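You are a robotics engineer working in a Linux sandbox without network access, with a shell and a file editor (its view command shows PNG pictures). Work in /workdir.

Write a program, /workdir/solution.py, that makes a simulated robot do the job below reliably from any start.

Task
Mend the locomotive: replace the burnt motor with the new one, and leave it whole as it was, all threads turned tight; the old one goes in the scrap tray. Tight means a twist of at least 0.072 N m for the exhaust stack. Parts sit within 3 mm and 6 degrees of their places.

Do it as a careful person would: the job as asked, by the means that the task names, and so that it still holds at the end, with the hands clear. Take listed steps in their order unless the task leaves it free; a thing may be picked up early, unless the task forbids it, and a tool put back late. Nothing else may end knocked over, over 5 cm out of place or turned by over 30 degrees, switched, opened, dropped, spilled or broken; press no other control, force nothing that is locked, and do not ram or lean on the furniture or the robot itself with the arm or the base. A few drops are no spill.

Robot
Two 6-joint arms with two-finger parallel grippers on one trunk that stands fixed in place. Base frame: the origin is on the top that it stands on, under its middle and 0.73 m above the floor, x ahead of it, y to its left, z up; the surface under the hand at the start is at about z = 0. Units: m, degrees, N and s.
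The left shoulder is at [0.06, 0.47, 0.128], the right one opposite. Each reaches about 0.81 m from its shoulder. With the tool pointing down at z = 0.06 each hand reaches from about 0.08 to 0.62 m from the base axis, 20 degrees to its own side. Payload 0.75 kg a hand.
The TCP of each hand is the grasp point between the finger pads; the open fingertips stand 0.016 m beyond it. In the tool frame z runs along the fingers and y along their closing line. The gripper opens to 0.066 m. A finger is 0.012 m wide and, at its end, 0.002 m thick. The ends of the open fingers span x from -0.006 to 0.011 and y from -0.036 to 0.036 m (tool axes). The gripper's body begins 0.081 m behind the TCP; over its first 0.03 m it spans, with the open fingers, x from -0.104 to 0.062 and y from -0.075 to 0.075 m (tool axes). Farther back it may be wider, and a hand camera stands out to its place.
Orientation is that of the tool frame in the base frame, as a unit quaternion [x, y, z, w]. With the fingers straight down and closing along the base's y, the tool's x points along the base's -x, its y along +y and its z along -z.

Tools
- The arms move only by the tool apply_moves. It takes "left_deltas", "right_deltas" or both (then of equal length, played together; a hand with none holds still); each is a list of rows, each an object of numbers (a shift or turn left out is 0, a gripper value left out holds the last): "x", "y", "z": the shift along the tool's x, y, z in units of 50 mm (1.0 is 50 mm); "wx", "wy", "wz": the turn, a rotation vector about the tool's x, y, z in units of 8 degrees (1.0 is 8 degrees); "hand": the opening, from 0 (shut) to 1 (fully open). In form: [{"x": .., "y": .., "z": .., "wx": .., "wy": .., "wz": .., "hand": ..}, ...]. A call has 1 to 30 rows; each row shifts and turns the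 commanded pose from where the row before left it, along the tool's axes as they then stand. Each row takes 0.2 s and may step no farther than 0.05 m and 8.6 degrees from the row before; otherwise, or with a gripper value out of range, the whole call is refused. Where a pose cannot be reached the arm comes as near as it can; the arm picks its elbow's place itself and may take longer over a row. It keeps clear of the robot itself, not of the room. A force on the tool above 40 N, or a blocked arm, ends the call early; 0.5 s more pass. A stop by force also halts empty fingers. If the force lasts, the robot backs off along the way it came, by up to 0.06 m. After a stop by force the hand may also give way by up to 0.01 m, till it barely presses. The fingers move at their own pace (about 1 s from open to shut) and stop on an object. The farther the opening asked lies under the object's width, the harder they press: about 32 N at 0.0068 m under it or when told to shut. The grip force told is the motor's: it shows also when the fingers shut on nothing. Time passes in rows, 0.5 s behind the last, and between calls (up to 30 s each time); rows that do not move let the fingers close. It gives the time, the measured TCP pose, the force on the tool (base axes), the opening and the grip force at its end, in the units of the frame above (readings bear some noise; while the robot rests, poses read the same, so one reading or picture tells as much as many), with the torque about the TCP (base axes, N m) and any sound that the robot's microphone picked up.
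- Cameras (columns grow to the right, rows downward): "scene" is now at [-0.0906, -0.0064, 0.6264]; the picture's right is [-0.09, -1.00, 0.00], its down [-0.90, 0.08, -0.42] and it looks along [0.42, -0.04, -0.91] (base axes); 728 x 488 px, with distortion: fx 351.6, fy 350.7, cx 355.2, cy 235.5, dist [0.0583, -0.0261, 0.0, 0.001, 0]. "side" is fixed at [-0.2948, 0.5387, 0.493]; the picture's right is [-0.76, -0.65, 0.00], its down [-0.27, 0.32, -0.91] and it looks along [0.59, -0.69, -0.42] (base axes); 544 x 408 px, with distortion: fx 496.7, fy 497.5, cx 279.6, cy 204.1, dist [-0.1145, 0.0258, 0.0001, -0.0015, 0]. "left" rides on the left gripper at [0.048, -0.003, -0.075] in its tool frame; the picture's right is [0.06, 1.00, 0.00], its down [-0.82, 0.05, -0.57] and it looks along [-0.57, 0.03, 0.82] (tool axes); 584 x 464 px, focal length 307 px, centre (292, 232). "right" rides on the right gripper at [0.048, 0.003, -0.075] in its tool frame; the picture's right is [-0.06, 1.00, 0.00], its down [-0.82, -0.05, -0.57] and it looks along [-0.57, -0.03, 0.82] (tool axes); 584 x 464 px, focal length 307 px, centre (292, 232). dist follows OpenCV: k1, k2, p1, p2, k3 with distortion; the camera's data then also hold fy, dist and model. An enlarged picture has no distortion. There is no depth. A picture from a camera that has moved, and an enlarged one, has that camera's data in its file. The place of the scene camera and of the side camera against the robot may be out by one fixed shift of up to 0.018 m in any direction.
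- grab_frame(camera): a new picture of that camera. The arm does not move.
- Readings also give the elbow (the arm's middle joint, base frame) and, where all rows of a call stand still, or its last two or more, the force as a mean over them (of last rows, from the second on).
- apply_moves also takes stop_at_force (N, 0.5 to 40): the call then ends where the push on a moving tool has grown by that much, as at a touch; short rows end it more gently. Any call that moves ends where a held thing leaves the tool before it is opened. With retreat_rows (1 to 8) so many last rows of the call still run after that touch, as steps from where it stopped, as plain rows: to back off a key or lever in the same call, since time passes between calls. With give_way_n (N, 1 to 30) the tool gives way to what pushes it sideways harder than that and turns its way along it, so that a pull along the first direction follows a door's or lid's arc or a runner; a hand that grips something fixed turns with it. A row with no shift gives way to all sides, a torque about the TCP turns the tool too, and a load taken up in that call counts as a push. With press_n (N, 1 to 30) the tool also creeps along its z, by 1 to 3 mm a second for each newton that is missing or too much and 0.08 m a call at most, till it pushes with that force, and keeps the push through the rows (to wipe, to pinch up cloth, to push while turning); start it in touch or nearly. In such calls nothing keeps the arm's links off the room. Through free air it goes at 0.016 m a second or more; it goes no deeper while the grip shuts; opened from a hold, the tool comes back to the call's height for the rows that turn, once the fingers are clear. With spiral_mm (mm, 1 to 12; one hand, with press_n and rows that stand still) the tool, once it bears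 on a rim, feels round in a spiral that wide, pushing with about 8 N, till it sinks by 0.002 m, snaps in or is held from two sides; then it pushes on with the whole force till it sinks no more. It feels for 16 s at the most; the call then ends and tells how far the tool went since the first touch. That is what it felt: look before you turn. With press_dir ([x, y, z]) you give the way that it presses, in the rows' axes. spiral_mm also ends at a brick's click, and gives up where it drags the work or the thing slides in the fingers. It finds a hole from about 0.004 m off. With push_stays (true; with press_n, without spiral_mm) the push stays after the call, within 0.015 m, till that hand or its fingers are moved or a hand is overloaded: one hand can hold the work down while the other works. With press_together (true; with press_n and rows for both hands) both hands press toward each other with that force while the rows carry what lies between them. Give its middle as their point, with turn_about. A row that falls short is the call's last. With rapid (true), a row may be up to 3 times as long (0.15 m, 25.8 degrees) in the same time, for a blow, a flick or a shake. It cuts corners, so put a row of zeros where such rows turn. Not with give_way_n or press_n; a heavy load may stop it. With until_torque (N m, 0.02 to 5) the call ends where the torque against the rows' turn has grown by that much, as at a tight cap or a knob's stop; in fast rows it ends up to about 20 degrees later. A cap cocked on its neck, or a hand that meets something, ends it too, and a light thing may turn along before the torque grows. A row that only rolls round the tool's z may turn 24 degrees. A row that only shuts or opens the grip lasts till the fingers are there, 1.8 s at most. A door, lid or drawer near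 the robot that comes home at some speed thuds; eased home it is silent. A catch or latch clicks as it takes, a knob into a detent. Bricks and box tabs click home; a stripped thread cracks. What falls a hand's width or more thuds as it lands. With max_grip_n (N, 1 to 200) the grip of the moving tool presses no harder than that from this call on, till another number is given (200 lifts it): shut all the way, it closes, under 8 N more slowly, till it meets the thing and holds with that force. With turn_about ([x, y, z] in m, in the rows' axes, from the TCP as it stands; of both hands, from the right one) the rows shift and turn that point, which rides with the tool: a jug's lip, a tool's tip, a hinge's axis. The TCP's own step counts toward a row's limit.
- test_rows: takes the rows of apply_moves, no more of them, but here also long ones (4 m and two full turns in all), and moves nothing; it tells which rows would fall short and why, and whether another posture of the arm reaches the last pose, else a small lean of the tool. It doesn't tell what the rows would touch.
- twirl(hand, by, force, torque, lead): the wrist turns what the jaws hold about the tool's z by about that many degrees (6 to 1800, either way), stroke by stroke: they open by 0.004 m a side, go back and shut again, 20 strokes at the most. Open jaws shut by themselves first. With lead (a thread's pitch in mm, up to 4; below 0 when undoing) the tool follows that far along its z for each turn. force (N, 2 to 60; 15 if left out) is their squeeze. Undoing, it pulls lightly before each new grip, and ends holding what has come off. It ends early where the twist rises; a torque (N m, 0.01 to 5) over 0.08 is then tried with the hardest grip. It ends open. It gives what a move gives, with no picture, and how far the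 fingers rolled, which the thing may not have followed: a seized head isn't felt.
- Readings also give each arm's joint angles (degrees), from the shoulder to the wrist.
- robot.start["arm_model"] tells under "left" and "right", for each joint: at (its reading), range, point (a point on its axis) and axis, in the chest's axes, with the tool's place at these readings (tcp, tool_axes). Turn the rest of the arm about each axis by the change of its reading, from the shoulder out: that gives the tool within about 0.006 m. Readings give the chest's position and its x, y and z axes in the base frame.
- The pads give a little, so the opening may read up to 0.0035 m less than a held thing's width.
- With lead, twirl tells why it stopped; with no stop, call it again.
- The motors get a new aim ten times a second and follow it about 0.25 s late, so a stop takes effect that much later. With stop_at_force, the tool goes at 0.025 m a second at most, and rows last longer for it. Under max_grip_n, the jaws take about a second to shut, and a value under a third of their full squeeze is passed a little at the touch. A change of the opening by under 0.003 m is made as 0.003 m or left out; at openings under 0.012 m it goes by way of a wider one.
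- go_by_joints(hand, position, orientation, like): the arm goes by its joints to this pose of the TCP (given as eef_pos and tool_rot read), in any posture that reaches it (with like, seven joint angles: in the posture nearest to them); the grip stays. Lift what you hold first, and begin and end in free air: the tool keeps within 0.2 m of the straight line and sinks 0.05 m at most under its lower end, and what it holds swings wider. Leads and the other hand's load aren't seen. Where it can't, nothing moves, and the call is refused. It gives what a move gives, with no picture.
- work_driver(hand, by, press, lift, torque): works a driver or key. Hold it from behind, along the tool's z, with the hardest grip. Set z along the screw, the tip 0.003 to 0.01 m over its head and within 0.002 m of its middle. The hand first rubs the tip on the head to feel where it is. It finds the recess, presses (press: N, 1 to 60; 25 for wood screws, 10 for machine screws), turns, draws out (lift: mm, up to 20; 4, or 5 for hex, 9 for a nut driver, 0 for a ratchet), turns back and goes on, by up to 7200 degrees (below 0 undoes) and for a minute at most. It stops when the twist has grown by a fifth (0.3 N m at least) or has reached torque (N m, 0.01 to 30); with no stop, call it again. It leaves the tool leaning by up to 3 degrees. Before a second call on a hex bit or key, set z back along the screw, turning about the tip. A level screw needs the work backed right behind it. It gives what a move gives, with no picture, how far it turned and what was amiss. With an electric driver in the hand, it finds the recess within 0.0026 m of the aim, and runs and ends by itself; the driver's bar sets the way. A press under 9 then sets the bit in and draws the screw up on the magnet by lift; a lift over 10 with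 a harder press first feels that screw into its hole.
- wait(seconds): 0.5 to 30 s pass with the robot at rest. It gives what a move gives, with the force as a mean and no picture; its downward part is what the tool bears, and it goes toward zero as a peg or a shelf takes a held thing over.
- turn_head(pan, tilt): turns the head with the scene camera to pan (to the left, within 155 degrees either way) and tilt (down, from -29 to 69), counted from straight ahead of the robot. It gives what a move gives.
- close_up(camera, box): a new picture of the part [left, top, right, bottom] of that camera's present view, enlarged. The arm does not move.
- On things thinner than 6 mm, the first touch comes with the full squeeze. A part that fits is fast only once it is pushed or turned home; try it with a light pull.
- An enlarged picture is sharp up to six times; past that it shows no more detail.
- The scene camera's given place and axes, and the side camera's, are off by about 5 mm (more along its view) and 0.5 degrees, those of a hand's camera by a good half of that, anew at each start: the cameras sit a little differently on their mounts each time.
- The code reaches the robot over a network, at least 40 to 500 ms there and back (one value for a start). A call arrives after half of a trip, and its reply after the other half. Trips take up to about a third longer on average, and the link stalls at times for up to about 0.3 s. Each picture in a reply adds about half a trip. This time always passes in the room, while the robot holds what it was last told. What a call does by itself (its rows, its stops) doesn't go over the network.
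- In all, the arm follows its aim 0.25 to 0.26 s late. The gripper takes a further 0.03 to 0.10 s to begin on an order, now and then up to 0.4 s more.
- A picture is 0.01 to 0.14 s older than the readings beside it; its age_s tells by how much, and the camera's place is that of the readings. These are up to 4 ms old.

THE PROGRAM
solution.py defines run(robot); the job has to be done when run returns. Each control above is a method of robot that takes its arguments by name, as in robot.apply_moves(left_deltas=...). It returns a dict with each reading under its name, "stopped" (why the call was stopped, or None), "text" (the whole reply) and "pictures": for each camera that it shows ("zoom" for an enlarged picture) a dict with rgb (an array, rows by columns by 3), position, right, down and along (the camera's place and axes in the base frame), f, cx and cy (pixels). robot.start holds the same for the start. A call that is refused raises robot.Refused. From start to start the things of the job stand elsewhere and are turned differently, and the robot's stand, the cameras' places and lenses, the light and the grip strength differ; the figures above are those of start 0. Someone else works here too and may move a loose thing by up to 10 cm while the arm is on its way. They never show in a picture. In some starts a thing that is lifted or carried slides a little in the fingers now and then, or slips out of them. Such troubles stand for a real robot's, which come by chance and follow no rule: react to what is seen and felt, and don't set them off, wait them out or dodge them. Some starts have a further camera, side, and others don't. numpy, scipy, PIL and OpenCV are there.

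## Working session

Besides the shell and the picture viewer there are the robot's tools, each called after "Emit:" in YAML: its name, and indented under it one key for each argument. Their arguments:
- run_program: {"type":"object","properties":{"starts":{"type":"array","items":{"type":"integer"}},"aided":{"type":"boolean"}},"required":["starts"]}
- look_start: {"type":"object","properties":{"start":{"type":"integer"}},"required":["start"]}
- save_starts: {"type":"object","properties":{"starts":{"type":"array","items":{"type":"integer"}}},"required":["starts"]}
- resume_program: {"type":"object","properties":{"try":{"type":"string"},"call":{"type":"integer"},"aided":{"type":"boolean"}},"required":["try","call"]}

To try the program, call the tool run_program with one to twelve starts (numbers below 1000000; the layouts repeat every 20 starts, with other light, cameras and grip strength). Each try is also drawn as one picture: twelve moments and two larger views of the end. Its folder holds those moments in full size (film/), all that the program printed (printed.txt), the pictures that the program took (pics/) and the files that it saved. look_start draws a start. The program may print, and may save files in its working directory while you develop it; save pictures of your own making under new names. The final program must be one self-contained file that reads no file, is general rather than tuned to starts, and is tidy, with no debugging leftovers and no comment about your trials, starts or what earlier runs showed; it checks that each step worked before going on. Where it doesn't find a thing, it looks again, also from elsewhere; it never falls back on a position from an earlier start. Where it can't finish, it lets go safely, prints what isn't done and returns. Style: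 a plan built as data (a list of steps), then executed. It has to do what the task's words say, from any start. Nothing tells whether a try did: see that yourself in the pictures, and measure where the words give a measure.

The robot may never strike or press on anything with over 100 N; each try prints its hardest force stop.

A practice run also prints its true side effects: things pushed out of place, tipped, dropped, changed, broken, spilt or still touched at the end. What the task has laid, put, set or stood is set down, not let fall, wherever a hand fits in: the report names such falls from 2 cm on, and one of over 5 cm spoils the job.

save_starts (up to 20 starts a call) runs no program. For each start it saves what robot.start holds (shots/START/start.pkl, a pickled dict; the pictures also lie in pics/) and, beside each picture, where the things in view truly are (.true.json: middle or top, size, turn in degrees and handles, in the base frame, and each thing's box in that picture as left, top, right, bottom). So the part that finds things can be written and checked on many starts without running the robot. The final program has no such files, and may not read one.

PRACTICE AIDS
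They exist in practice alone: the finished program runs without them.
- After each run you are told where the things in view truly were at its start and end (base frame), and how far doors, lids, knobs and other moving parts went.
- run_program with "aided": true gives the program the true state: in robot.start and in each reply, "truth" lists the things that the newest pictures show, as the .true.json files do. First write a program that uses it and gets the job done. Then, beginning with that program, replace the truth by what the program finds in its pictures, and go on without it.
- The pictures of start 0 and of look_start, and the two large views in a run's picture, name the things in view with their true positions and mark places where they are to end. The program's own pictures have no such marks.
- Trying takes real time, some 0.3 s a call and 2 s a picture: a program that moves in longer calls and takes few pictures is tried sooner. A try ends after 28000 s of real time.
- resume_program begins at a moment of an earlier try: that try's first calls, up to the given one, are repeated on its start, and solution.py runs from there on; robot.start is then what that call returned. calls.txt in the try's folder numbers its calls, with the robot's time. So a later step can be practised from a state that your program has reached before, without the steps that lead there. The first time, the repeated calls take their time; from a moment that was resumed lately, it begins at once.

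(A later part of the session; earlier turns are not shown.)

```bash
cd /workdir; cat src/a_geom.py src/b_shape.py src/c_vision.py
```

```text
"""Mends the toy locomotive: strips it, swaps the motor and builds it up again.

Things are found by fitting wire models to the pictures. Lengths are in metres and angles in
degrees, except that the models are drawn in millimetres and joints are held in radians.
"""
from collections import namedtuple
from functools import cache, cached_property
from itertools import product

import cv2
import numpy as np
from numpy.linalg import inv, norm
from scipy.ndimage import grey_opening
from scipy.optimize import least_squares
from scipy.spatial import ConvexHull
from scipy.spatial.transform import Rotation

MM = 0.001


class Trouble(Exception):
    """A step did not work."""


# ---------------------------------------------------------------------------------- poses

def pose(place=(0, 0, 0), turn=None):
    T = np.eye(4)
    T[:3, 3] = place
    if turn is not None:
        T[:3, :3] = turn
    return T


def spin(axes, degrees):
    return Rotation.from_euler(axes, degrees, degrees=True).as_matrix()


def pointing_down(yaw):
    """The tool's axes, fingers down, with its camera looking toward the heading yaw."""
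    return spin("z", yaw) @ np.diag([-1.0, 1.0, -1.0])


def twist(v):
    return pose(v[:3], Rotation.from_rotvec(v[3:]).as_matrix())


def untwist(T):
    return np.r_[T[:3, 3], Rotation.from_matrix(T[:3, :3]).as_rotvec()]


def carry(T, points):
    return np.asarray(points, float) @ T[:3, :3].T + T[:3, 3]


def shifted(T, x=0.0, y=0.0, z=0.0):
    return pose([x, y, z]) @ T


def heading(T):
    return np.degrees(np.arctan2(T[1, 0], T[0, 0]))


def lean(T):
    return np.degrees(np.arccos(np.clip(T[2, 2], -1, 1)))


def level(T):
    return pose(T[:3, 3], spin("z", heading(T)))


def wrap(degrees):
    return (degrees + 180) % 360 - 180


def gap(A, B):
    """The distance and the angle between two poses."""
    v = untwist(inv(A) @ B)
    return norm(v[:3]), np.degrees(norm(v[3:]))


def blend(A, B, t):
    turn = Rotation.from_matrix(A[:3, :3].T @ B[:3, :3]).as_rotvec()
    return pose(A[:3, 3] + t * (B[:3, 3] - A[:3, 3]), A[:3, :3] @ Rotation.from_rotvec(t * turn).as_matrix())


def spread(xy, z, tilt, yaw):
    """How unsure a pose is, from millimetres and degrees."""
    return np.r_[np.array([xy, xy, z]) * MM, np.radians([tilt, tilt, yaw])]


# --------------------------------------------------------------------------------- models

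def box(x0, x1, y0, y1, z0, z1):
    return np.array([[x, y, z] for x in (x0, x1) for y in (y0, y1) for z in (z0, z1)], float)


def bevelled(x0, x1, y0, y1, z0, z1, bevel):
    return np.vstack([box(x0, x1, y0, y1, z0, z1 - bevel), box(x0 + bevel, x1 - bevel, y0 + bevel, y1 - bevel, z1, z1)[::2]])


def lathe(x, *rings, sides=24):
    """An upright solid of revolution at x, from (radius, z) rings."""
    a = np.arange(sides) * 2 * np.pi / sides
    return np.vstack([np.c_[x + r * np.cos(a), r * np.sin(a), np.full(sides, z)] for r, z in rings])


def prism(x0, x1, outline):
    return np.array([[x, y, z] for x in (x0, x1) for y, z in outline], float)


def both_sides(*solids):
    return [points * [1, side, 1] for points in solids for side in (1, -1)]


def both_ends(*solids):
    return [points * [end, 1, 1] for points in solids for end in (1, -1)]


def coloured(colour, solids, at=(0, 0, 0)):
    return [(colour, points + at) for points in solids]


class Shape:
    """A rigid thing: (colour, corners) of convex solids, and lines. A solid without a colour only hides."""

    def __init__(self, solids, lines=()):
        self.solids, self.lines = solids, lines
        self.corners = np.vstack([points for _, points in solids] + list(lines)) * MM
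        planes, edges, first, base = [], [], [], 0
        facets, paint = [np.zeros((0, 3, 3))], []
        for colour, points in solids:
            hull = ConvexHull(points * MM)
            _, kept, face = np.unique(np.round(hull.equations * [1, 1, 1, 100], 4) + 0.0, axis=0,
                                      return_index=True, return_inverse=True)
            face = face.ravel() + len(planes)
            first.append(len(planes))
            planes.extend(hull.equations[kept])
            if colour:
                facets.append(hull.points[hull.simplices])
                paint += [colour] * len(face)
                edges += [(*np.delete(hull.simplices[i], j) + base, face[i], face[k])
                          for (i, j), k in np.ndenumerate(hull.neighbors) if k > i and face[k] != face[i]]
            base += len(points)
        for points in lines:
            edges += [(base + i, base + i + 1, -1, -1) for i in range(len(points) - 1)]
            base += len(points)
        self.planes, self.first = np.reshape(planes, (-1, 4)), first
        self.edges = np.array(edges, int).reshape(-1, 4)
        normals = np.vstack([self.planes[:, :3], [0, 0, 0]])
        self.sharp = (normals[self.edges[:, 2]] * normals[self.edges[:, 3]]).sum(1) < np.cos(np.radians(28))
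        self.facets, self.paint = np.vstack(facets), np.array(paint)
        self.middle = (self.corners.min(0) + self.corners.max(0)) / 2

    @cached_property
    def skin(self):
        """Enough points on the shape to keep clear of it by."""
        return np.vstack([self.face_points(int(norm(np.ptp(self.corners, axis=0)) * 1200))[0],
                          self.corners[ConvexHull(self.corners).vertices]])

    def hides(self, eye, points, margin=-0.15 * MM):
        """Which of the points lie behind the shape, seen from the eye."""
        if not self.first:
            return np.zeros(len(points), bool)
        height = self.planes[:, :3] @ eye + self.planes[:, 3] - margin
        rate = (points - eye) @ self.planes[:, :3].T + 1e-12
        t = -height / rate
        enter = np.maximum.reduceat(np.where(rate < 0, t, 0), self.first, axis=1)
        leave = np.minimum.reduceat(np.where(rate > 0, t, 1), self.first, axis=1)
        return (np.maximum(enter, 0) < np.minimum(leave, 1)).any(1)

    def edge_points(self, eye, step):
        """Points and directions on the edges that face the eye, about step radians apart."""
        front = np.r_[self.planes[:, :3] @ eye + self.planes[:, 3] > 0, True]
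        a, b = front[self.edges[:, 2]], front[self.edges[:, 3]]
        edges = self.edges[(a != b) | (a & b & self.sharp)]
        A, B = self.corners[edges[:, 0]], self.corners[edges[:, 1]]
        length = norm(unit(A - eye) - unit(B - eye), axis=1) / step + 1e-9
        ends = np.cumsum(length)
        u = np.arange(0.5, length.sum())
        k = np.searchsorted(ends, u)
        return B[k] + (A - B)[k] * ((ends[k] - u) / length[k])[:, None], unit(B - A)[k]

    def face_points(self, count):
        """Points strewn over the faces, with their colours."""
        rng = np.random.default_rng(0)
        area = norm(np.cross(self.facets[:, 1] - self.facets[:, 0], self.facets[:, 2] - self.facets[:, 0]), axis=1)
        k = rng.choice(len(area), count, p=area / area.sum())
        return np.einsum("ij,ijk->ik", rng.dirichlet([1, 1, 1], count), self.facets[k]), self.paint[k]


def joined(placed):
    """One shape from (shape, pose) pairs."""
    return Shape([(colour, carry(T, points * MM) / MM) for shape, T in placed for colour, points in shape.solids],
                 [carry(T, points * MM) / MM for shape, T in placed for points in shape.lines])


def unit(v):
    return v / (norm(v, axis=-1, keepdims=True) + 1e-12)


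# --------------------------------------------------------------------------------- vision

Fit = namedtuple("Fit", "pose score colour seen")
WAYS = 12


def ramp(x, low, high):
    return np.clip((x - low) / (high - low), 0, 1)


class View:
    """One picture. camera is its pose in the base frame; screens are (shape, pose, margin) in the way."""

    def __init__(self, picture, camera=None):
        rgb, self.f = picture["rgb"], picture["f"]
        self.centre = np.array([picture["cx"], picture["cy"]]) - 0.5
        if picture.get("dist") is not None:
            K = np.array([[self.f, 0, self.centre[0]], [0, self.f, self.centre[1]], [0, 0, 1]])
            lens = K.copy()
            lens[1, 1] = picture["fy"]
            rgb = cv2.undistort(rgb, lens, np.array(picture["dist"]), None, K)
        self.camera = told_camera(picture) if camera is None else camera
        self.rgb, self.size = rgb, np.array(rgb.shape[1::-1])
        self.image = cv2.GaussianBlur(rgb.astype(np.float32), (0, 0), 0.7)
        self.screens, self.maps = [], {}

    def project(self, points):
        return self.pixels(carry(inv(self.camera), points))

    def pixels(self, local):
        return local[..., :2] / np.maximum(local[..., 2:], MM) * self.f + self.centre

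    def on_level(self, pixel, z):
        """Where the ray through a pixel meets the level z."""
        ray = self.camera[:3, :3] @ np.r_[(np.asarray(pixel) - self.centre) / self.f, 1]
        return self.camera[:3, 3] + ray * (z - self.camera[2, 3]) / ray[2]

    def in_sight(self, points, screens):
        pixel = self.project(points)
        ok = ((pixel > 3) & (pixel < self.size - 4)).all(1)
        for shape, T, margin in screens:
            back = inv(T)
            ok[ok] = ~shape.hides(carry(back, self.camera[:3, 3]), carry(back, points[ok]), margin)
        return ok

    def shows(self, shape, T, points):
        """Which points of the shape at T are in the picture and in plain sight."""
        return self.in_sight(carry(T, points), [(shape, T, -0.15 * MM)] + self.screens)

    def outline(self, shape, T, step=4.0):
        points, ways = shape.edge_points(carry(inv(T), self.camera[:3, 3]), step / self.f)
        ok = self.shows(shape, T, points)
        return points[ok], ways[ok], len(ok)

    def colour(self, name):
        """How much each pixel looks like a named colour, 0 to 1."""
        if name not in self.maps:
            r, g, b = cv2.split(cv2.GaussianBlur(self.image, (0, 0), 1.0) + 6)
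            self.maps[name] = COLOURS[name](r, g, b).astype(np.float32)
        return self.maps[name]

    def edge_distance(self):
        """For each of a dozen directions, how far each pixel is from an edge that runs that way."""
        if "edges" not in self.maps:
            image = cv2.GaussianBlur(self.image, (0, 0), 0.7)
            level = cv2.GaussianBlur(norm(image, axis=2), (0, 0), 1.5) + 60
            dx, dy = (cv2.Sobel(image, cv2.CV_32F, *d) / 8 / level[..., None] for d in ((1, 0), (0, 1)))
            xx, yy, xy = (dx * dx).sum(2), (dy * dy).sum(2), (dx * dy).sum(2)
            angle, strength = 0.5 * np.arctan2(2 * xy, xx - yy), np.sqrt(xx + yy) * 10000
            found = cv2.Canny((strength * np.cos(angle)).astype(np.int16), (strength * np.sin(angle)).astype(np.int16),
                              200, 380, L2gradient=True) > 0
            turn = angle / np.pi * WAYS
            self.maps["edges"] = np.stack([cv2.distanceTransform(
                (~(found & (abs((turn - k + WAYS / 2) % WAYS - WAYS / 2) < 1.1))).astype(np.uint8), cv2.DIST_L2, 3)
                for k in range(WAYS)]).clip(0, 99)
        return self.maps["edges"]

    def nearest_edges(self, pixel, normal, reach):
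        """How far along each normal the likeliest edge lies, and how clear it is."""
        offset = np.arange(-reach - 1, reach + 1.01, 0.5)
        along = normal[:, ::-1] * [1, -1]
        profile = 0
        for k in range(-2, 3):
            at = ((pixel + k * along)[:, None] + offset[:, None] * normal[:, None]).astype(np.float32)
            profile = profile + cv2.remap(self.image, at, None, cv2.INTER_LINEAR, borderMode=cv2.BORDER_REPLICATE) / 5
        slope, offset = norm(profile[:, 2:] - profile[:, :-2], axis=2), offset[1:-1]
        contrast = slope / (norm(profile[:, 1:-1], axis=2) + 60)
        peak = (slope[:, 1:-1] >= slope[:, :-2]) & (slope[:, 1:-1] > slope[:, 2:])
        merit = peak * np.minimum(contrast[:, 1:-1], 0.08) * np.exp(-0.5 * (offset[1:-1] / (0.6 * reach)) ** 2)
        row, i = np.arange(len(pixel)), merit.argmax(1) + 1
        a, b, c = slope[row, i - 1], slope[row, i], slope[row, i + 1]
        fine = 0.5 * np.clip(0.5 * (a - c) / np.minimum(a - 2 * b + c, -1e-6), -1, 1)
        return offset[i] + fine, ramp(contrast[row, i], 0.015, 0.055) * peak.any(1)

    def painted(self, shape, T, count=900):
        """Points on the faces in sight, by colour."""
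        if not len(shape.paint):
            return {}
        points, paint = shape.face_points(count)
        ok = self.shows(shape, T, points)
        return {name: points[ok & (paint == name)] for name in COLOURS if (ok & (paint == name)).any()}

    def colour_match(self, painted, local):
        """The share of the painted points that show their colour, for each pose in the camera's frame."""
        total, count = np.zeros(len(local)), 0
        for name, points in painted.items():
            pixel = self.pixels(points @ local[:, :3, :3].transpose(0, 2, 1) + local[:, None, :3, 3])
            u, v = np.clip(pixel.round().astype(int), 0, self.size - 1).transpose(2, 0, 1)
            total += self.colour(name)[v, u].sum(1)
            count += len(points)
        return total / count if count else total + 1

    def refine(self, shape, T, guess, unsure, reaches=(6, 4, 3, 2, 2)):
        """Pulls the shape's edges onto those of the picture, from T on and not far from the guess."""
        pivot = guess @ pose(shape.middle)
        to_camera, firm = inv(self.camera), 1 / unsure ** 2
        for reach in reaches:
            points, ways, wanted = self.outline(shape, T)
            if len(points) < 12:
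                return Fit(T, 0.0, 0.0, 0.0)
            pixel = self.project(carry(T, points))
            normal = unit(self.project(carry(T, points + 0.1 * MM * ways)) - pixel)[:, ::-1] * [-1, 1]
            offset, clear = self.nearest_edges(pixel, normal, reach)
            target = pixel + offset[:, None] * normal
            for k in range(5):
                world = carry(T, points)
                local = carry(to_camera, world)
                miss = ((self.pixels(local) - target) * normal).sum(1)
                pull = np.c_[normal, -(normal * local[:, :2]).sum(1) / local[:, 2]] * self.f / local[:, 2:]
                pull = pull @ to_camera[:3, :3] @ pivot[:3, :3]
                J = np.c_[pull, np.cross(carry(inv(pivot), world), pull)]
                scale = max(0.6, 0.35 * reach * 0.8 ** k)
                weight = clear / (1 + (miss / scale) ** 2) ** 2 / (8 * scale ** 2)
                strayed = untwist(inv(pivot) @ T @ inv(guess) @ pivot)
                step = np.linalg.solve(J.T @ (J * weight[:, None]) + np.diag(firm), J.T @ (weight * miss) + firm * strayed)
                T = pivot @ twist(-step) @ inv(pivot) @ T
        colour = self.colour_match(self.painted(shape, T), (to_camera @ T)[None])[0]
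        return Fit(T, np.mean((clear > 0.3) & (abs(miss) < 1)), colour, len(points) / wanted)

    def rough_places(self, shape, guess, unsure, keep):
        """A few likely poses round the guess, by a search that narrows from coarse to fine."""
        points, ways, _ = self.outline(shape, guess, 3.0)
        if len(points) < 12:
            return []
        thin = np.linspace(0, len(points) - 1, min(len(points), 180)).astype(int)
        points, ways = points[thin], ways[thin]
        painted = self.painted(shape, guess, 250)
        pivot = guess @ pose(shape.middle)
        before, after = inv(self.camera) @ pivot, inv(pivot) @ guess
        distance, rng = self.edge_distance(), np.random.default_rng(0)
        depth, radius = norm(before[:3, 3]), norm(points - shape.middle, axis=1).mean()
        per_pixel = depth / self.f * np.r_[1, 1, 1, np.full(3, 1 / radius)]
        per_pixel[2] *= min(3, depth / radius)
        trials = np.vstack([np.zeros(6), rng.normal(size=(3000, 6)) * unsure])
        blur = np.clip(np.sort(unsure / per_pixel)[-2] * 0.4, 3, 16)
        while True:
            moves = np.tile(np.eye(4), (len(trials), 1, 1))
            moves[:, :3, :3], moves[:, :3, 3] = Rotation.from_rotvec(trials[:, 3:]).as_matrix(), trials[:, :3]
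            local = before @ moves @ after
            turn = local[:, :3, :3].transpose(0, 2, 1).astype(np.float32)
            at = points.astype(np.float32) @ turn + local[:, None, :3, 3].astype(np.float32)
            along = ways.astype(np.float32) @ turn
            run = along[..., :2] * at[..., 2:] - at[..., :2] * along[..., 2:]
            way = np.round(np.arctan2(run[..., 0], -run[..., 1]) / np.pi * WAYS).astype(int) % WAYS
            u, v = np.clip(self.pixels(at).round().astype(int), 0, self.size - 1).transpose(2, 0, 1)
            merit = (1 / (1 + (distance[way, v, u] / blur) ** 2)).mean(1) + 0.6 * self.colour_match(painted, local)
            merit -= 0.002 * ((trials / unsure) ** 2).sum(1)
            order, best = np.argsort(-merit), []
            while len(order) and len(best) < (keep if blur <= 2 else 20):
                best.append(trials[order[0]])
                order = order[norm((trials[order] - best[-1]) / per_pixel, axis=1) > 1.5 * blur]
            if blur <= 2:
                return [pivot @ twist(v) @ after for v in best]
            jitter = np.minimum(per_pixel * blur * 0.6, unsure * 0.5)
            trials = np.vstack([best, np.repeat(best, 60, 0) + rng.normal(size=(60 * len(best), 6)) * jitter])
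            blur = max(2, blur * 0.7)

    def locate(self, shape, guess, unsure, keep=4):
        """The best fit of the shape near the guess; unsure is along and about the shape's axes."""
        fits = [self.refine(shape, T, guess, unsure) for T in [guess] + self.rough_places(shape, guess, unsure, keep)]
        return max(fits, key=merit_of)

    def sweep(self, shape, place, radius, yaws=range(0, 360, 45)):
        """The best fit of the shape standing within about that radius of a place, turned any way."""
        unsure = spread(radius / 2 / MM, 5, 1, 16)
        return max((self.locate(shape, pose(place, spin("z", yaw)), unsure, keep=2) for yaw in yaws), key=merit_of)

    def patches(self, colour, level):
        """The places on that level of the patches of a colour, the largest first."""
        mask = cv2.morphologyEx((self.colour(colour) > 0.5).astype(np.uint8), cv2.MORPH_CLOSE, np.ones((5, 5)))
        _, _, stats, centres = cv2.connectedComponentsWithStats(mask)
        return [self.on_level(centres[k], level) * [1, 1, 0] for k in 1 + np.argsort(-stats[1:, 4]) if stats[k, 4] > 40]

    def paper_foot(self):
        """Points along the line where, going away from the robot, the wood gives way to paper or wall."""
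        x, y = np.meshgrid(np.arange(0.15, 0.85, 0.005), np.arange(-0.45, 0.45, 0.01))
        table = np.c_[x.ravel(), y.ravel(), np.zeros(x.size)]
        seen = self.in_sight(table, self.screens).reshape(x.shape)
        pixel = self.project(table).astype(np.float32).reshape(*x.shape, 2)
        red, _, blue = cv2.split(cv2.remap(self.image, pixel, None, cv2.INTER_LINEAR) + 1)
        wood = seen & (x < 0.4)
        pale = seen & (blue / red > 1.25 * np.median((blue / red)[wood])) & (red > 0.6 * np.median(red[wood]))
        pale = cv2.morphologyEx(pale.astype(np.uint8), cv2.MORPH_OPEN, np.ones((3, 3)))
        foot = grey_opening(np.where(pale.any(1), x[0, pale.argmax(1)], x.max()), 15)
        return np.c_[foot, y[:, 0], np.zeros(len(y))]


def merit_of(fit):
    return fit.score + 0.5 * fit.colour


def told_camera(picture):
    axes = np.c_[picture["right"], picture["down"], picture["along"]]
    return pose(picture["position"], Rotation.from_matrix(axes).as_matrix())


COLOURS = {
    "yellow": lambda r, g, b: ramp(b / r, 0.42, 0.27) * ramp(g / r, 0.35, 0.48) * ramp(r, 40, 70),
    "red": lambda r, g, b: ramp(g / r, 0.55, 0.38) * ramp(b / g, 0.5, 0.7) * ramp(r, 30, 50),
    "green": lambda r, g, b: ramp(g / r, 1.05, 1.3) * ramp(g / b, 1.0, 1.2),
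    "blue": lambda r, g, b: ramp(b / r, 1.1, 1.4) * ramp(b / g, 1.0, 1.2),
    "pale": lambda r, g, b: ramp(b / r, 0.55, 0.7) * ramp(r, 70, 110) * ramp(b / r, 1.4, 1.2),
    "black": lambda r, g, b: ramp(r + g + b, 260, 160),
}
```

```bash
cd /workdir; cat src/d_things.py src/e_arm.py
```

```text
# --------------------------------------------------------------------------------- things

LOCO, TRAY, REST = "locomotive", "scrap tray", "motor rest"
STACK, BONNET, BATTERY, CLIP = "exhaust stack", "engine bonnet", "battery pack", "motor clip"
OLD_MOTOR, NEW_MOTOR = "burnt motor", "new motor"


def fingers(width):
    """What the fingers hide from the hand's camera, in the tool's frame."""
    blade = np.array([[10.3, 0, 16.2], [0, 0, 16.2], [10.3, 2, 16.2], [0, 2, 16.2], [16.2, 16, -15], [-12, 16, -15],
                      [-23.5, 6, -48], [-23.5, 30, -48], [16, 6, -20]])
    carriage = np.array([[16.2, 8, -15], [16.2, 17, -15], [27, 4, -50], [27, 45, -50], [0, 4, -70], [0, 45, -70],
                         [-20, 6, -45], [29, 4, -62], [29, 45, -62]])
    apart = [0, width / 2 / MM, 0]
    return Shape(coloured(None, both_sides(blade + apart, carriage + apart)))


def finger_edges(width):
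    line = np.array([[15.75, 15.95, -15], [10.05, 1.72, 16], [10.05, -0.13, 16], [0.05, -0.13, 16], [-20.55, 5.6, -40]])
    return Shape([], both_sides(line + [0, width / 2 / MM, 0]))


def chassis():
    roof = [(40 * u, 111 - 7 * u * u) for u in np.linspace(-1, 1, 9)] + [(40, 102), (-40, 102)]
    cab = [box(-92, -40, -37, 37, 38, 76.5)] + both_sides(box(-92, -87, 32, 37, 76.5, 102), box(-45, -40, 32, 37, 76.5, 102))
    cradle = (both_sides(bevelled(-22, 22, 14.5, 18, 38, 46.1, 1.2), *both_ends(bevelled(10.5, 14.5, 18, 22.5, 38, 46.1, 1.5)))
              + both_ends(bevelled(20, 23.3, -15.6, 15.6, 38, 44.4, 1.2)))
    blocks = both_sides(*both_ends(bevelled(48, 58.5, 15, 24.5, 38, 45, 2.5)))
    post = [lathe(68, (5, 38), (5, 80)), lathe(68, (2.9, 80), (2.9, 95.5), (1.9, 98))]
    return Shape(coloured("grey", [box(-95, 95, -38, 38, 33.5, 38)] + post) + coloured("yellow", cab)
                 + coloured("pale", [prism(-95, -39, roof), box(48, 55, -9, 9, 38, 54)])
                 + coloured("red", both_ends(box(95, 99, -38, 38, 12, 38)))
                 + coloured("black", both_ends(box(99, 108, -9, 9, 20, 31)))
                 + coloured("dark", cradle, [22, 0, 0]) + coloured("dark", blocks, [26, 0, 0]))


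def motor(can, cap):
    flank = np.linspace(-1, 1, 7) * np.arcsin(11 / 14)
    body = [(side * 14 * np.cos(a), 11 + 14 * np.sin(a)) for side in (1, -1) for a in flank]
    worm = [(4.6 * np.cos(a), 11 + 4.6 * np.sin(a)) for a in np.arange(16) * np.pi / 8]
    return Shape([(can, prism(-20, 14, body)), (cap, prism(14, 20, body))]
                 + coloured("brass", [prism(-40, -23.6, worm)] + both_sides(box(20, 25.4, 3.5, 6.5, 10, 12))))


def clip():
    return Shape(coloured("pale", [box(-30.6, 30.6, -20.2, 20.2, 23, 26)]
                          + both_sides(bevelled(-29, 29, 16.5, 20.1, 26, 30.2, 1.2), box(-10, 10, 18.5, 22.5, 0, 23))
                          + both_ends(bevelled(26.5, 30.1, -17.7, 17.7, 26, 30.2, 1.2))))


def closed(ring):
    return np.vstack([ring, ring[:1]])


SHAPES = {
    LOCO: chassis(),
    TRAY: Shape(coloured("red", [box(-61, 61, -46, 46, 0, 4)] + both_sides(box(-65, 65, 46, 50, 0, 26))
                         + both_ends(box(61, 65, -50, 50, 0, 26)))),
    REST: Shape(coloured("blue", [box(-55, 55, -35, 35, 0, 6)] + both_sides(box(-30, 30, 17, 23, 6, 10)))),
    STACK: Shape(coloured("black", [lathe(0, (9.7, 0), (9.7, 19), (5, 22.3)), lathe(0, (5, 22.3), (5, 36))])),
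    BONNET: Shape([("yellow", box(-62, 62, -28, 28, 0, 54))], [closed(lathe(42, (4.3, 54.1)))]),
    BATTERY: Shape([("green", bevelled(-26, 26, -16.2, 16.2, 0, 15.8, 2))],
                   both_sides(np.array([[-24, 5.3, 15.9], [24, 5.3, 15.9]]))),
    CLIP: clip(),
    OLD_MOTOR: motor("brown", "black"),
    NEW_MOTOR: motor("pale", "blue"),
}


Part = namedtuple("Part", "seat grip width opening squeeze entry")


def part(seat, grip, width, opening, squeeze, entry):
    """Where a part sits in the locomotive, how it is held, and how far over its seat it meets its guides."""
    return Part(pose(np.array(seat) * MM), pose(np.array(grip) * MM, pointing_down(180)),
                width * MM, opening * MM, squeeze, entry * MM)


PARTS = {
    STACK: part(seat=(68, 0, 92), grip=(0, 0, 21), width=19.4, opening=36, squeeze=30, entry=6),
    BONNET: part(seat=(26, 0, 38), grip=(-2, 0, 44), width=56, opening=66, squeeze=22, entry=9),
    BATTERY: part(seat=(22, 0, 64), grip=(-3, 0, 22), width=32, opening=48, squeeze=20, entry=4.2),
    CLIP: part(seat=(22, 0, 38), grip=(-3, 0, 32), width=45, opening=60, squeeze=22, entry=8),
    OLD_MOTOR: part(seat=(22, 0, 38), grip=(-3, 0, 25.5), width=28, opening=40, squeeze=22, entry=6.4),
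    NEW_MOTOR: part(seat=(22, 0, 38), grip=(-3, 0, 25.5), width=28, opening=40, squeeze=22, entry=6.4),
}


@cache
def locomotive(fitted):
    """The locomotive with those of its parts that can show."""
    showing = [name for name in fitted if name in (BONNET, STACK) or BONNET not in fitted]
    return joined([(SHAPES[LOCO], np.eye(4))] + [(SHAPES[name], PARTS[name].seat) for name in showing])


def hand_boxes(opening):
    """The room that the fingers, their rail and the cameras' boom take, in the tool's frame."""
    half = opening / 2 / MM
    return [box(-12, 17, -half - 16, half + 16, -15, 16) * MM, box(-24, 30, -half - 32, half + 32, -48, -15) * MM,
            box(-40, 40, -77, 77, -250, -60) * MM, box(-104, 62, -28, 28, -250, -75) * MM]


POLE = lathe(0, (50, 10), *[(30, z) for z in range(40, 450, 40)], sides=10) * MM


# ----------------------------------------------------------------------------------- arms

JOINTS = [0, 1, 3, 4, 5, 6]
FULL_OPENING = 0.066
FRICTION_PLAY = np.radians([0.2, 1.1, 0.35, 0.22, 0.3, 0.22])
BIAS_SPREAD = np.radians([1.0, 1.0, 1.2, 2.0, 2.0, 3.0, 1.5, 2.0, 4.0, 4.0])
MOUNT_SPREAD = np.r_[np.array([0.6, 0.15, 0.3]) * MM, np.radians([0.4, 0.4, 0.4])]
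FINGERTIPS = pose([0, 0, 0.016])
STILL = {"x": 0.0}


class Link:
    """The robot and its newest readings."""

    def __init__(self, robot):
        self.robot, self.reading = robot, robot.start

    def call(self, name, **arguments):
        try:
            reply = getattr(self.robot, name)(**arguments)
        except self.robot.Refused as refusal:
            raise Trouble(f"{name} was refused: {refusal}") from refusal
        if "left_eef_pos" in reply:
            self.reading = reply
        return reply

    def picture(self, camera, window=None):
        if window is None:
            return self.call("grab_frame", camera=camera)["pictures"][camera]
        return self.call("close_up", camera=camera, box=[float(side) for side in window])["pictures"]["zoom"]

    def framed(self, camera, points, margin):
        """A picture of just the part of the view that holds these points, given in the camera's frame."""
        whole = self.robot.start["pictures"][camera]
        size = np.array(whole["rgb"].shape[1::-1])
        depth = np.maximum(points[:, 2:], 0.02)
        pixel = points[:, :2] / depth * whole["f"] + [whole["cx"], whole["cy"]]
        pad = margin / depth * whole["f"]
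        low, high = np.clip((pixel - pad).min(0), 0, size), np.clip((pixel + pad).max(0), 0, size)
        half = size / 2 * max(((high - low) / size).max(), 0.25)
        if half[0] > 0.45 * size[0]:
            return self.picture(camera)
        middle = np.clip((low + high) / 2, half, size - half)
        return self.picture(camera, np.r_[middle - half, middle + half])


class Arm:
    """One arm: where its tool truly is, and moves that allow for the friction in its joints."""

    def __init__(self, link, side):
        self.link, self.side = link, side
        start = link.robot.start
        model, chest = start["arm_model"][side], np.array(start["chest position"]).round(3)
        self.home = np.radians(model["at"])[JOINTS]
        self.limits = np.radians(model["range"])[JOINTS]
        self.pivots, self.axes = np.array(model["point"])[JOINTS] + chest, unit(np.array(model["axis"])[JOINTS])
        self.sense = np.sign(self.axes[0, 2])
        self.home_tool = pose(model["tcp"] + chest, Rotation.from_matrix(np.transpose(model["tool_axes"])).as_matrix())
        self.mount = inv(self.home_tool) @ told_camera(start["pictures"][side])
        self.bias, self.calibrated = np.zeros(len(BIAS_SPREAD)), False
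        self.lag = np.array([-FRICTION_PLAY, FRICTION_PLAY])
        self.q = self.home
        self.read()
        self.aim = self.q

    def __getitem__(self, name):
        return self.link.reading[f"{self.side}_{name}"]

    @property
    def width(self):
        return self["gripper_width"]

    @property
    def tool(self):
        return self.true_tool(self.q)

    def bearing(self, T):
        """The heading from the shoulder to a pose."""
        away = T[:2, 3] - self.pivots[0, :2]
        return np.degrees(np.arctan2(away[1], away[0]))

    def chain(self, q):
        """The tool's pose at these joint angles, with each joint's axis and pivot."""
        T, axes, pivots = np.eye(4), [], []
        turns = Rotation.from_rotvec(self.axes * (q - self.home)[:, None]).as_matrix()
        for turn, axis, pivot in zip(turns, self.axes, self.pivots):
            axes.append(T[:3, :3] @ axis)
            pivots.append(T[:3, :3] @ pivot + T[:3, 3])
            T = T @ pose(pivot - turn @ pivot, turn)
        return T @ self.home_tool, np.array(axes), np.array(pivots)

    def bend(self, q, bias):
        """How far the joints truly stand from their readings: fixed offsets and sag under the hand's weight."""
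        _, axes, pivots = self.chain(q)
        lever = np.cross(pivots[5] - pivots, axes)[:, 2]
        return bias[:6] + np.r_[0, bias[6:], 0] * lever

    def true_tool(self, q, bias=None):
        return self.chain(q + self.bend(q, self.bias if bias is None else bias))[0]

    def solve(self, target, q):
        """Joint angles near q that put the tool's reading at the target, and how far they miss it."""
        for _ in range(40):
            T, axes, pivots = self.chain(q)
            miss = np.r_[target[:3, 3] - T[:3, 3], Rotation.from_matrix(target[:3, :3] @ T[:3, :3].T).as_rotvec()]
            if abs(miss).max() < 1e-5:
                break
            J = np.c_[np.cross(axes, T[:3, 3] - pivots), axes].T
            step = np.linalg.solve(J.T @ J + 1e-5 * np.eye(6), J.T @ miss)
            q = q + step * min(1, 0.4 / abs(step).max())
        return q, abs(miss).max()

    def joints_for(self, target, near=None):
        """The readings at which the tool truly is at the target, or None if it is out of reach."""
        if near is None:
            bearing = self.bearing(target)
            near = np.radians([self.sense * bearing, 10, 70, 0, 100, self.sense * wrap(bearing - heading(target) - 180)])
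        q, miss = self.solve(target, near)
        q = q - self.bend(q - self.bend(q, self.bias), self.bias)
        inside = (q > self.limits[:, 0] + 0.03).all() and (q < self.limits[:, 1] - 0.03).all() and q[2] > 0.2
        return q if miss < 1e-3 and inside else None

    def reaches(self, T, rise=0.035):
        """Whether the tool can be at this pose and a little over it, with room to spare in its joints."""
        joints = [self.joints_for(shifted(T, z=z)) for z in (0, rise)]
        return all(q is not None and abs(q[5]) < 2.9 and q[2] > 0.33 for q in joints)

    def elbow_room(self, obstacles, T):
        """How near the obstacles come to the arm's links when the hand is over T."""
        shoulder = pose(self.pivots[0] * [1, 1, 0], spin("z", self.bearing(T)))
        return clearance(obstacles, shoulder, [box(0, norm(T[:2, 3] - shoulder[:2, 3]), -0.03, 0.03, 0.16, 0.5)])

    def stretched(self, T):
        """The pose itself if it is in reach, else with the fingers leaning as far outward as it takes."""
        across = spin("z", self.bearing(T))[:, 1]
        leaning = [pose(T[:3, 3], Rotation.from_rotvec(-across * a).as_matrix() @ T[:3, :3]) for a in np.arange(0, 0.5, 0.04)]
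        return next((A for A in leaning if self.reaches(A, 0)), T)

    def read(self):
        told = pose(self["eef_pos"], Rotation.from_quat(self["tool_rot"]).as_matrix())
        self.q = self.solve(told, np.radians(self["joint angles"])[JOINTS])[0]

    def call(self, name, **arguments):
        reply = self.link.call(name, **arguments)
        self.read()
        return reply

    def send(self, rows, **options):
        stopped = self.call("apply_moves", **{f"{self.side}_deltas": rows}, **options)["stopped"]
        if stopped:
            self.aim = self.q
        return stopped

    def path(self, targets, pace):
        """Joint angles along straight lines through the targets, a row apart."""
        here, path = self.tool, [self.q]
        for target in targets:
            end = self.joints_for(target)
            if end is None:
                raise Trouble(f"the {self.side} hand cannot reach that far")
            roll = np.degrees(end[5] - path[-1][5]) * self.sense
            unrolled = target @ pose(turn=spin("z", -roll))
            distance, angle = gap(here, unrolled)
            count = int(np.ceil(max(distance / pace, (angle + abs(roll)) / min(7.0, 600 * pace), 1e-3)))
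            for t in np.arange(1, count + 1) / count:
                path.append(self.joints_for(blend(here, unrolled, t) @ pose(turn=spin("z", roll * t)), path[-1]))
                if path[-1] is None:
                    raise Trouble(f"the {self.side} hand cannot get there in a straight line")
            here = target
        return path

    def aim_at(self, aims, rest=0, opening=None, **options):
        """Sends the motors' aim through these joint angles. Tells why the call was stopped, if it was."""
        poses = [self.chain(q)[0] for q in [self.aim, *aims]]
        rows = [row for A, B in zip(poses, poses[1:]) for row in rows_between(A, B)] + [STILL] * rest
        if opening is not None:
            rows[0] = dict(rows[0], hand=float(opening / FULL_OPENING))
        self.aim = aims[-1]
        for k in range(0, len(rows), 30):
            stopped = self.send(rows[k:k + 30], **options)
            if stopped:
                return stopped
        return None

    def follow(self, path, opening=None, learn=True):
        """Leads each joint along the path by what its friction takes, and learns that from where it ends."""
        mark, way, aims = path[0].copy(), np.zeros(6), []
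        for q, ahead in zip(path, path[1:] + path[-1:]):
            moving = abs(ahead - mark) > np.radians(0.02)
            turned = moving & (np.sign(ahead - mark) != way)
            way[moving], mark[moving] = np.sign(ahead - mark)[moving], ahead[moving]
            if q is not path[0] or turned.any():
                aims.append(q + np.select([way < 0, way > 0], self.lag, self.lag.mean(0)))
        stopped = self.aim_at(aims + aims[-1:] * 2 + [path[-1] + self.lag.mean(0)], opening=opening)
        if stopped:
            raise Trouble(f"the {self.side} hand was stopped: {stopped}")
        if learn:
            short = np.clip(path[-1] - self.q, -FRICTION_PLAY, FRICTION_PLAY) * (way != 0)
            self.lag += short * np.where([way < 0, way > 0], 0.7, 0.35)
            play = np.clip((self.lag[1] - self.lag[0]) / 2, 0.4 * FRICTION_PLAY, 2 * FRICTION_PLAY)
            self.lag = self.lag.mean(0) + [-play, play]

    def relax(self):
        """Puts each joint's aim midway in its play, where it neither pushes nor creeps."""
        self.aim_at([self.q + self.lag.mean(0)])

    def go(self, *targets, pace=0.03, opening=None, learn=True):
        self.follow(self.path(targets, pace), opening, learn)

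    def settle(self, target, within, depth=0.0):
        """Creeps till the point at that depth along the fingers is within that distance of its place."""
        point = np.array([0, 0, depth])
        for _ in range(10):
            miss, angle = carry(target, point) - carry(self.tool, point), gap(self.tool, target)[1]
            if norm(miss) < within and angle < 0.9:
                return
            if angle < 0.9 and norm(miss) < 4 * MM:
                T, axes, pivots = self.chain(self.q)
                turns = np.linalg.solve(np.cross(axes, carry(T, point) - pivots)[:3].T, miss)
                self.follow([self.q, self.q + np.r_[turns, 0, 0, 0]])
            else:
                self.go(target, pace=0.003)
        if gap(self.tool, target)[0] > within + 1.5 * MM:
            raise Trouble(f"the {self.side} hand does not get to its place")

    def nodded(self, q, drop):
        """The joint angles at which the shoulder alone has lowered the tool by about so much."""
        return q + np.eye(6)[1] * drop / norm(self.chain(q)[0][:2, 3] - self.pivots[1, :2])

    def lower(self, most):
        """Lowers the tool by the shoulder alone till it is held up; tells whether it was."""
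        floor = self.tool[2, 3] - most
        self.aim_at([self.q + np.where(np.arange(6) == 1, self.lag[1], self.lag.mean(0))])
        slow = 0
        while self.tool[2, 3] > floor:
            height = self.tool[2, 3]
            if self.aim_at([self.nodded(self.aim, 2 * MM)]):
                return True
            slow = slow + 1 if height - self.tool[2, 3] < 1.0 * MM else 0
            if slow == 2:
                return True
        return False

    def roll(self, to, step=20.0, **options):
        """Rolls the wrist to that many degrees, counted clockwise from above."""
        end = np.r_[self.aim[:5], np.radians(to) * self.sense]
        count = int(np.ceil(np.degrees(abs(end[5] - self.aim[5])) / step + 1e-6))
        rows = [{"wz": float(np.degrees(end[5] - self.aim[5]) * self.sense / count / 8)}] * count
        self.aim = end
        return self.send(rows, **options)

    def open(self, opening):
        self.send([{"hand": float(opening / FULL_OPENING)}])

    def shut(self, force):
        if self.send([{"hand": 0.0}, STILL], max_grip_n=force):
            self.send([{"hand": 0.0}, STILL], max_grip_n=force)

    def view(self, points=None, margin=0.012):
        """A picture from the hand's camera, enlarged round these points of the base frame."""
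        if points is None:
            picture = self.link.picture(self.side)
        else:
            picture = self.link.framed(self.side, carry(inv(self.tool @ self.mount), points), margin)
        view = View(picture, self.tool @ self.mount)
        view.screens = [(fingers(self.width), self.tool, 0.7 * MM)]
        return view

    def find_camera(self):
        """Finds how the camera sits on its mount from where the open fingers show."""
        view = View(self.link.picture(self.side), self.mount)
        fit = view.locate(finger_edges(self.width), np.eye(4), spread(3, 3, 0.3, 0.3))
        if fit.score > 0.85:
            self.mount = inv(fit.pose) @ self.mount
        return fit.score > 0.85

    def calibrate(self, sightings, mount):
        """Learns the joints' offsets and the camera's seat from (joints, pose seen) of one thing on the table."""
        seen = self.true_tool(sightings[-1][0]) @ self.mount @ sightings[-1][1]

        def parts(x):
            stand = pose(np.r_[seen[:2, 3] + x[16:18], 0], spin("z", heading(seen) + np.degrees(x[18])))
            return x[:10], FINGERTIPS @ twist(x[10:16]) @ inv(FINGERTIPS) @ mount, stand

        def misfit(x):
            bias, camera, stand = parts(x)
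            misses = [untwist(inv(stand) @ self.true_tool(q, bias) @ camera @ T) / spread(0.5, 0.5, 0.25, 0.2)
                      for q, T in sightings]
            return np.concatenate(misses + [x[:10] / BIAS_SPREAD, x[10:16] / MOUNT_SPREAD])

        found = least_squares(misfit, np.r_[self.bias, np.zeros(9)], loss="soft_l1", f_scale=2.0, x_scale=0.01)
        self.bias, self.mount, stand = parts(found.x)
        return stand, np.sqrt(np.mean(found.fun ** 2))


def rows_between(A, B):
    distance, angle = gap(A, B)
    count = int(np.ceil(max(distance / 0.048, angle / 8.3, 1e-3)))
    steps = [untwist(inv(blend(A, B, k / count)) @ blend(A, B, (k + 1) / count)) for k in range(count)]
    return [dict(zip(("x", "y", "z", "wx", "wy", "wz"), np.r_[v[:3] / 0.05, np.degrees(v[3:]) / 8].tolist()))
            for v in steps]
```

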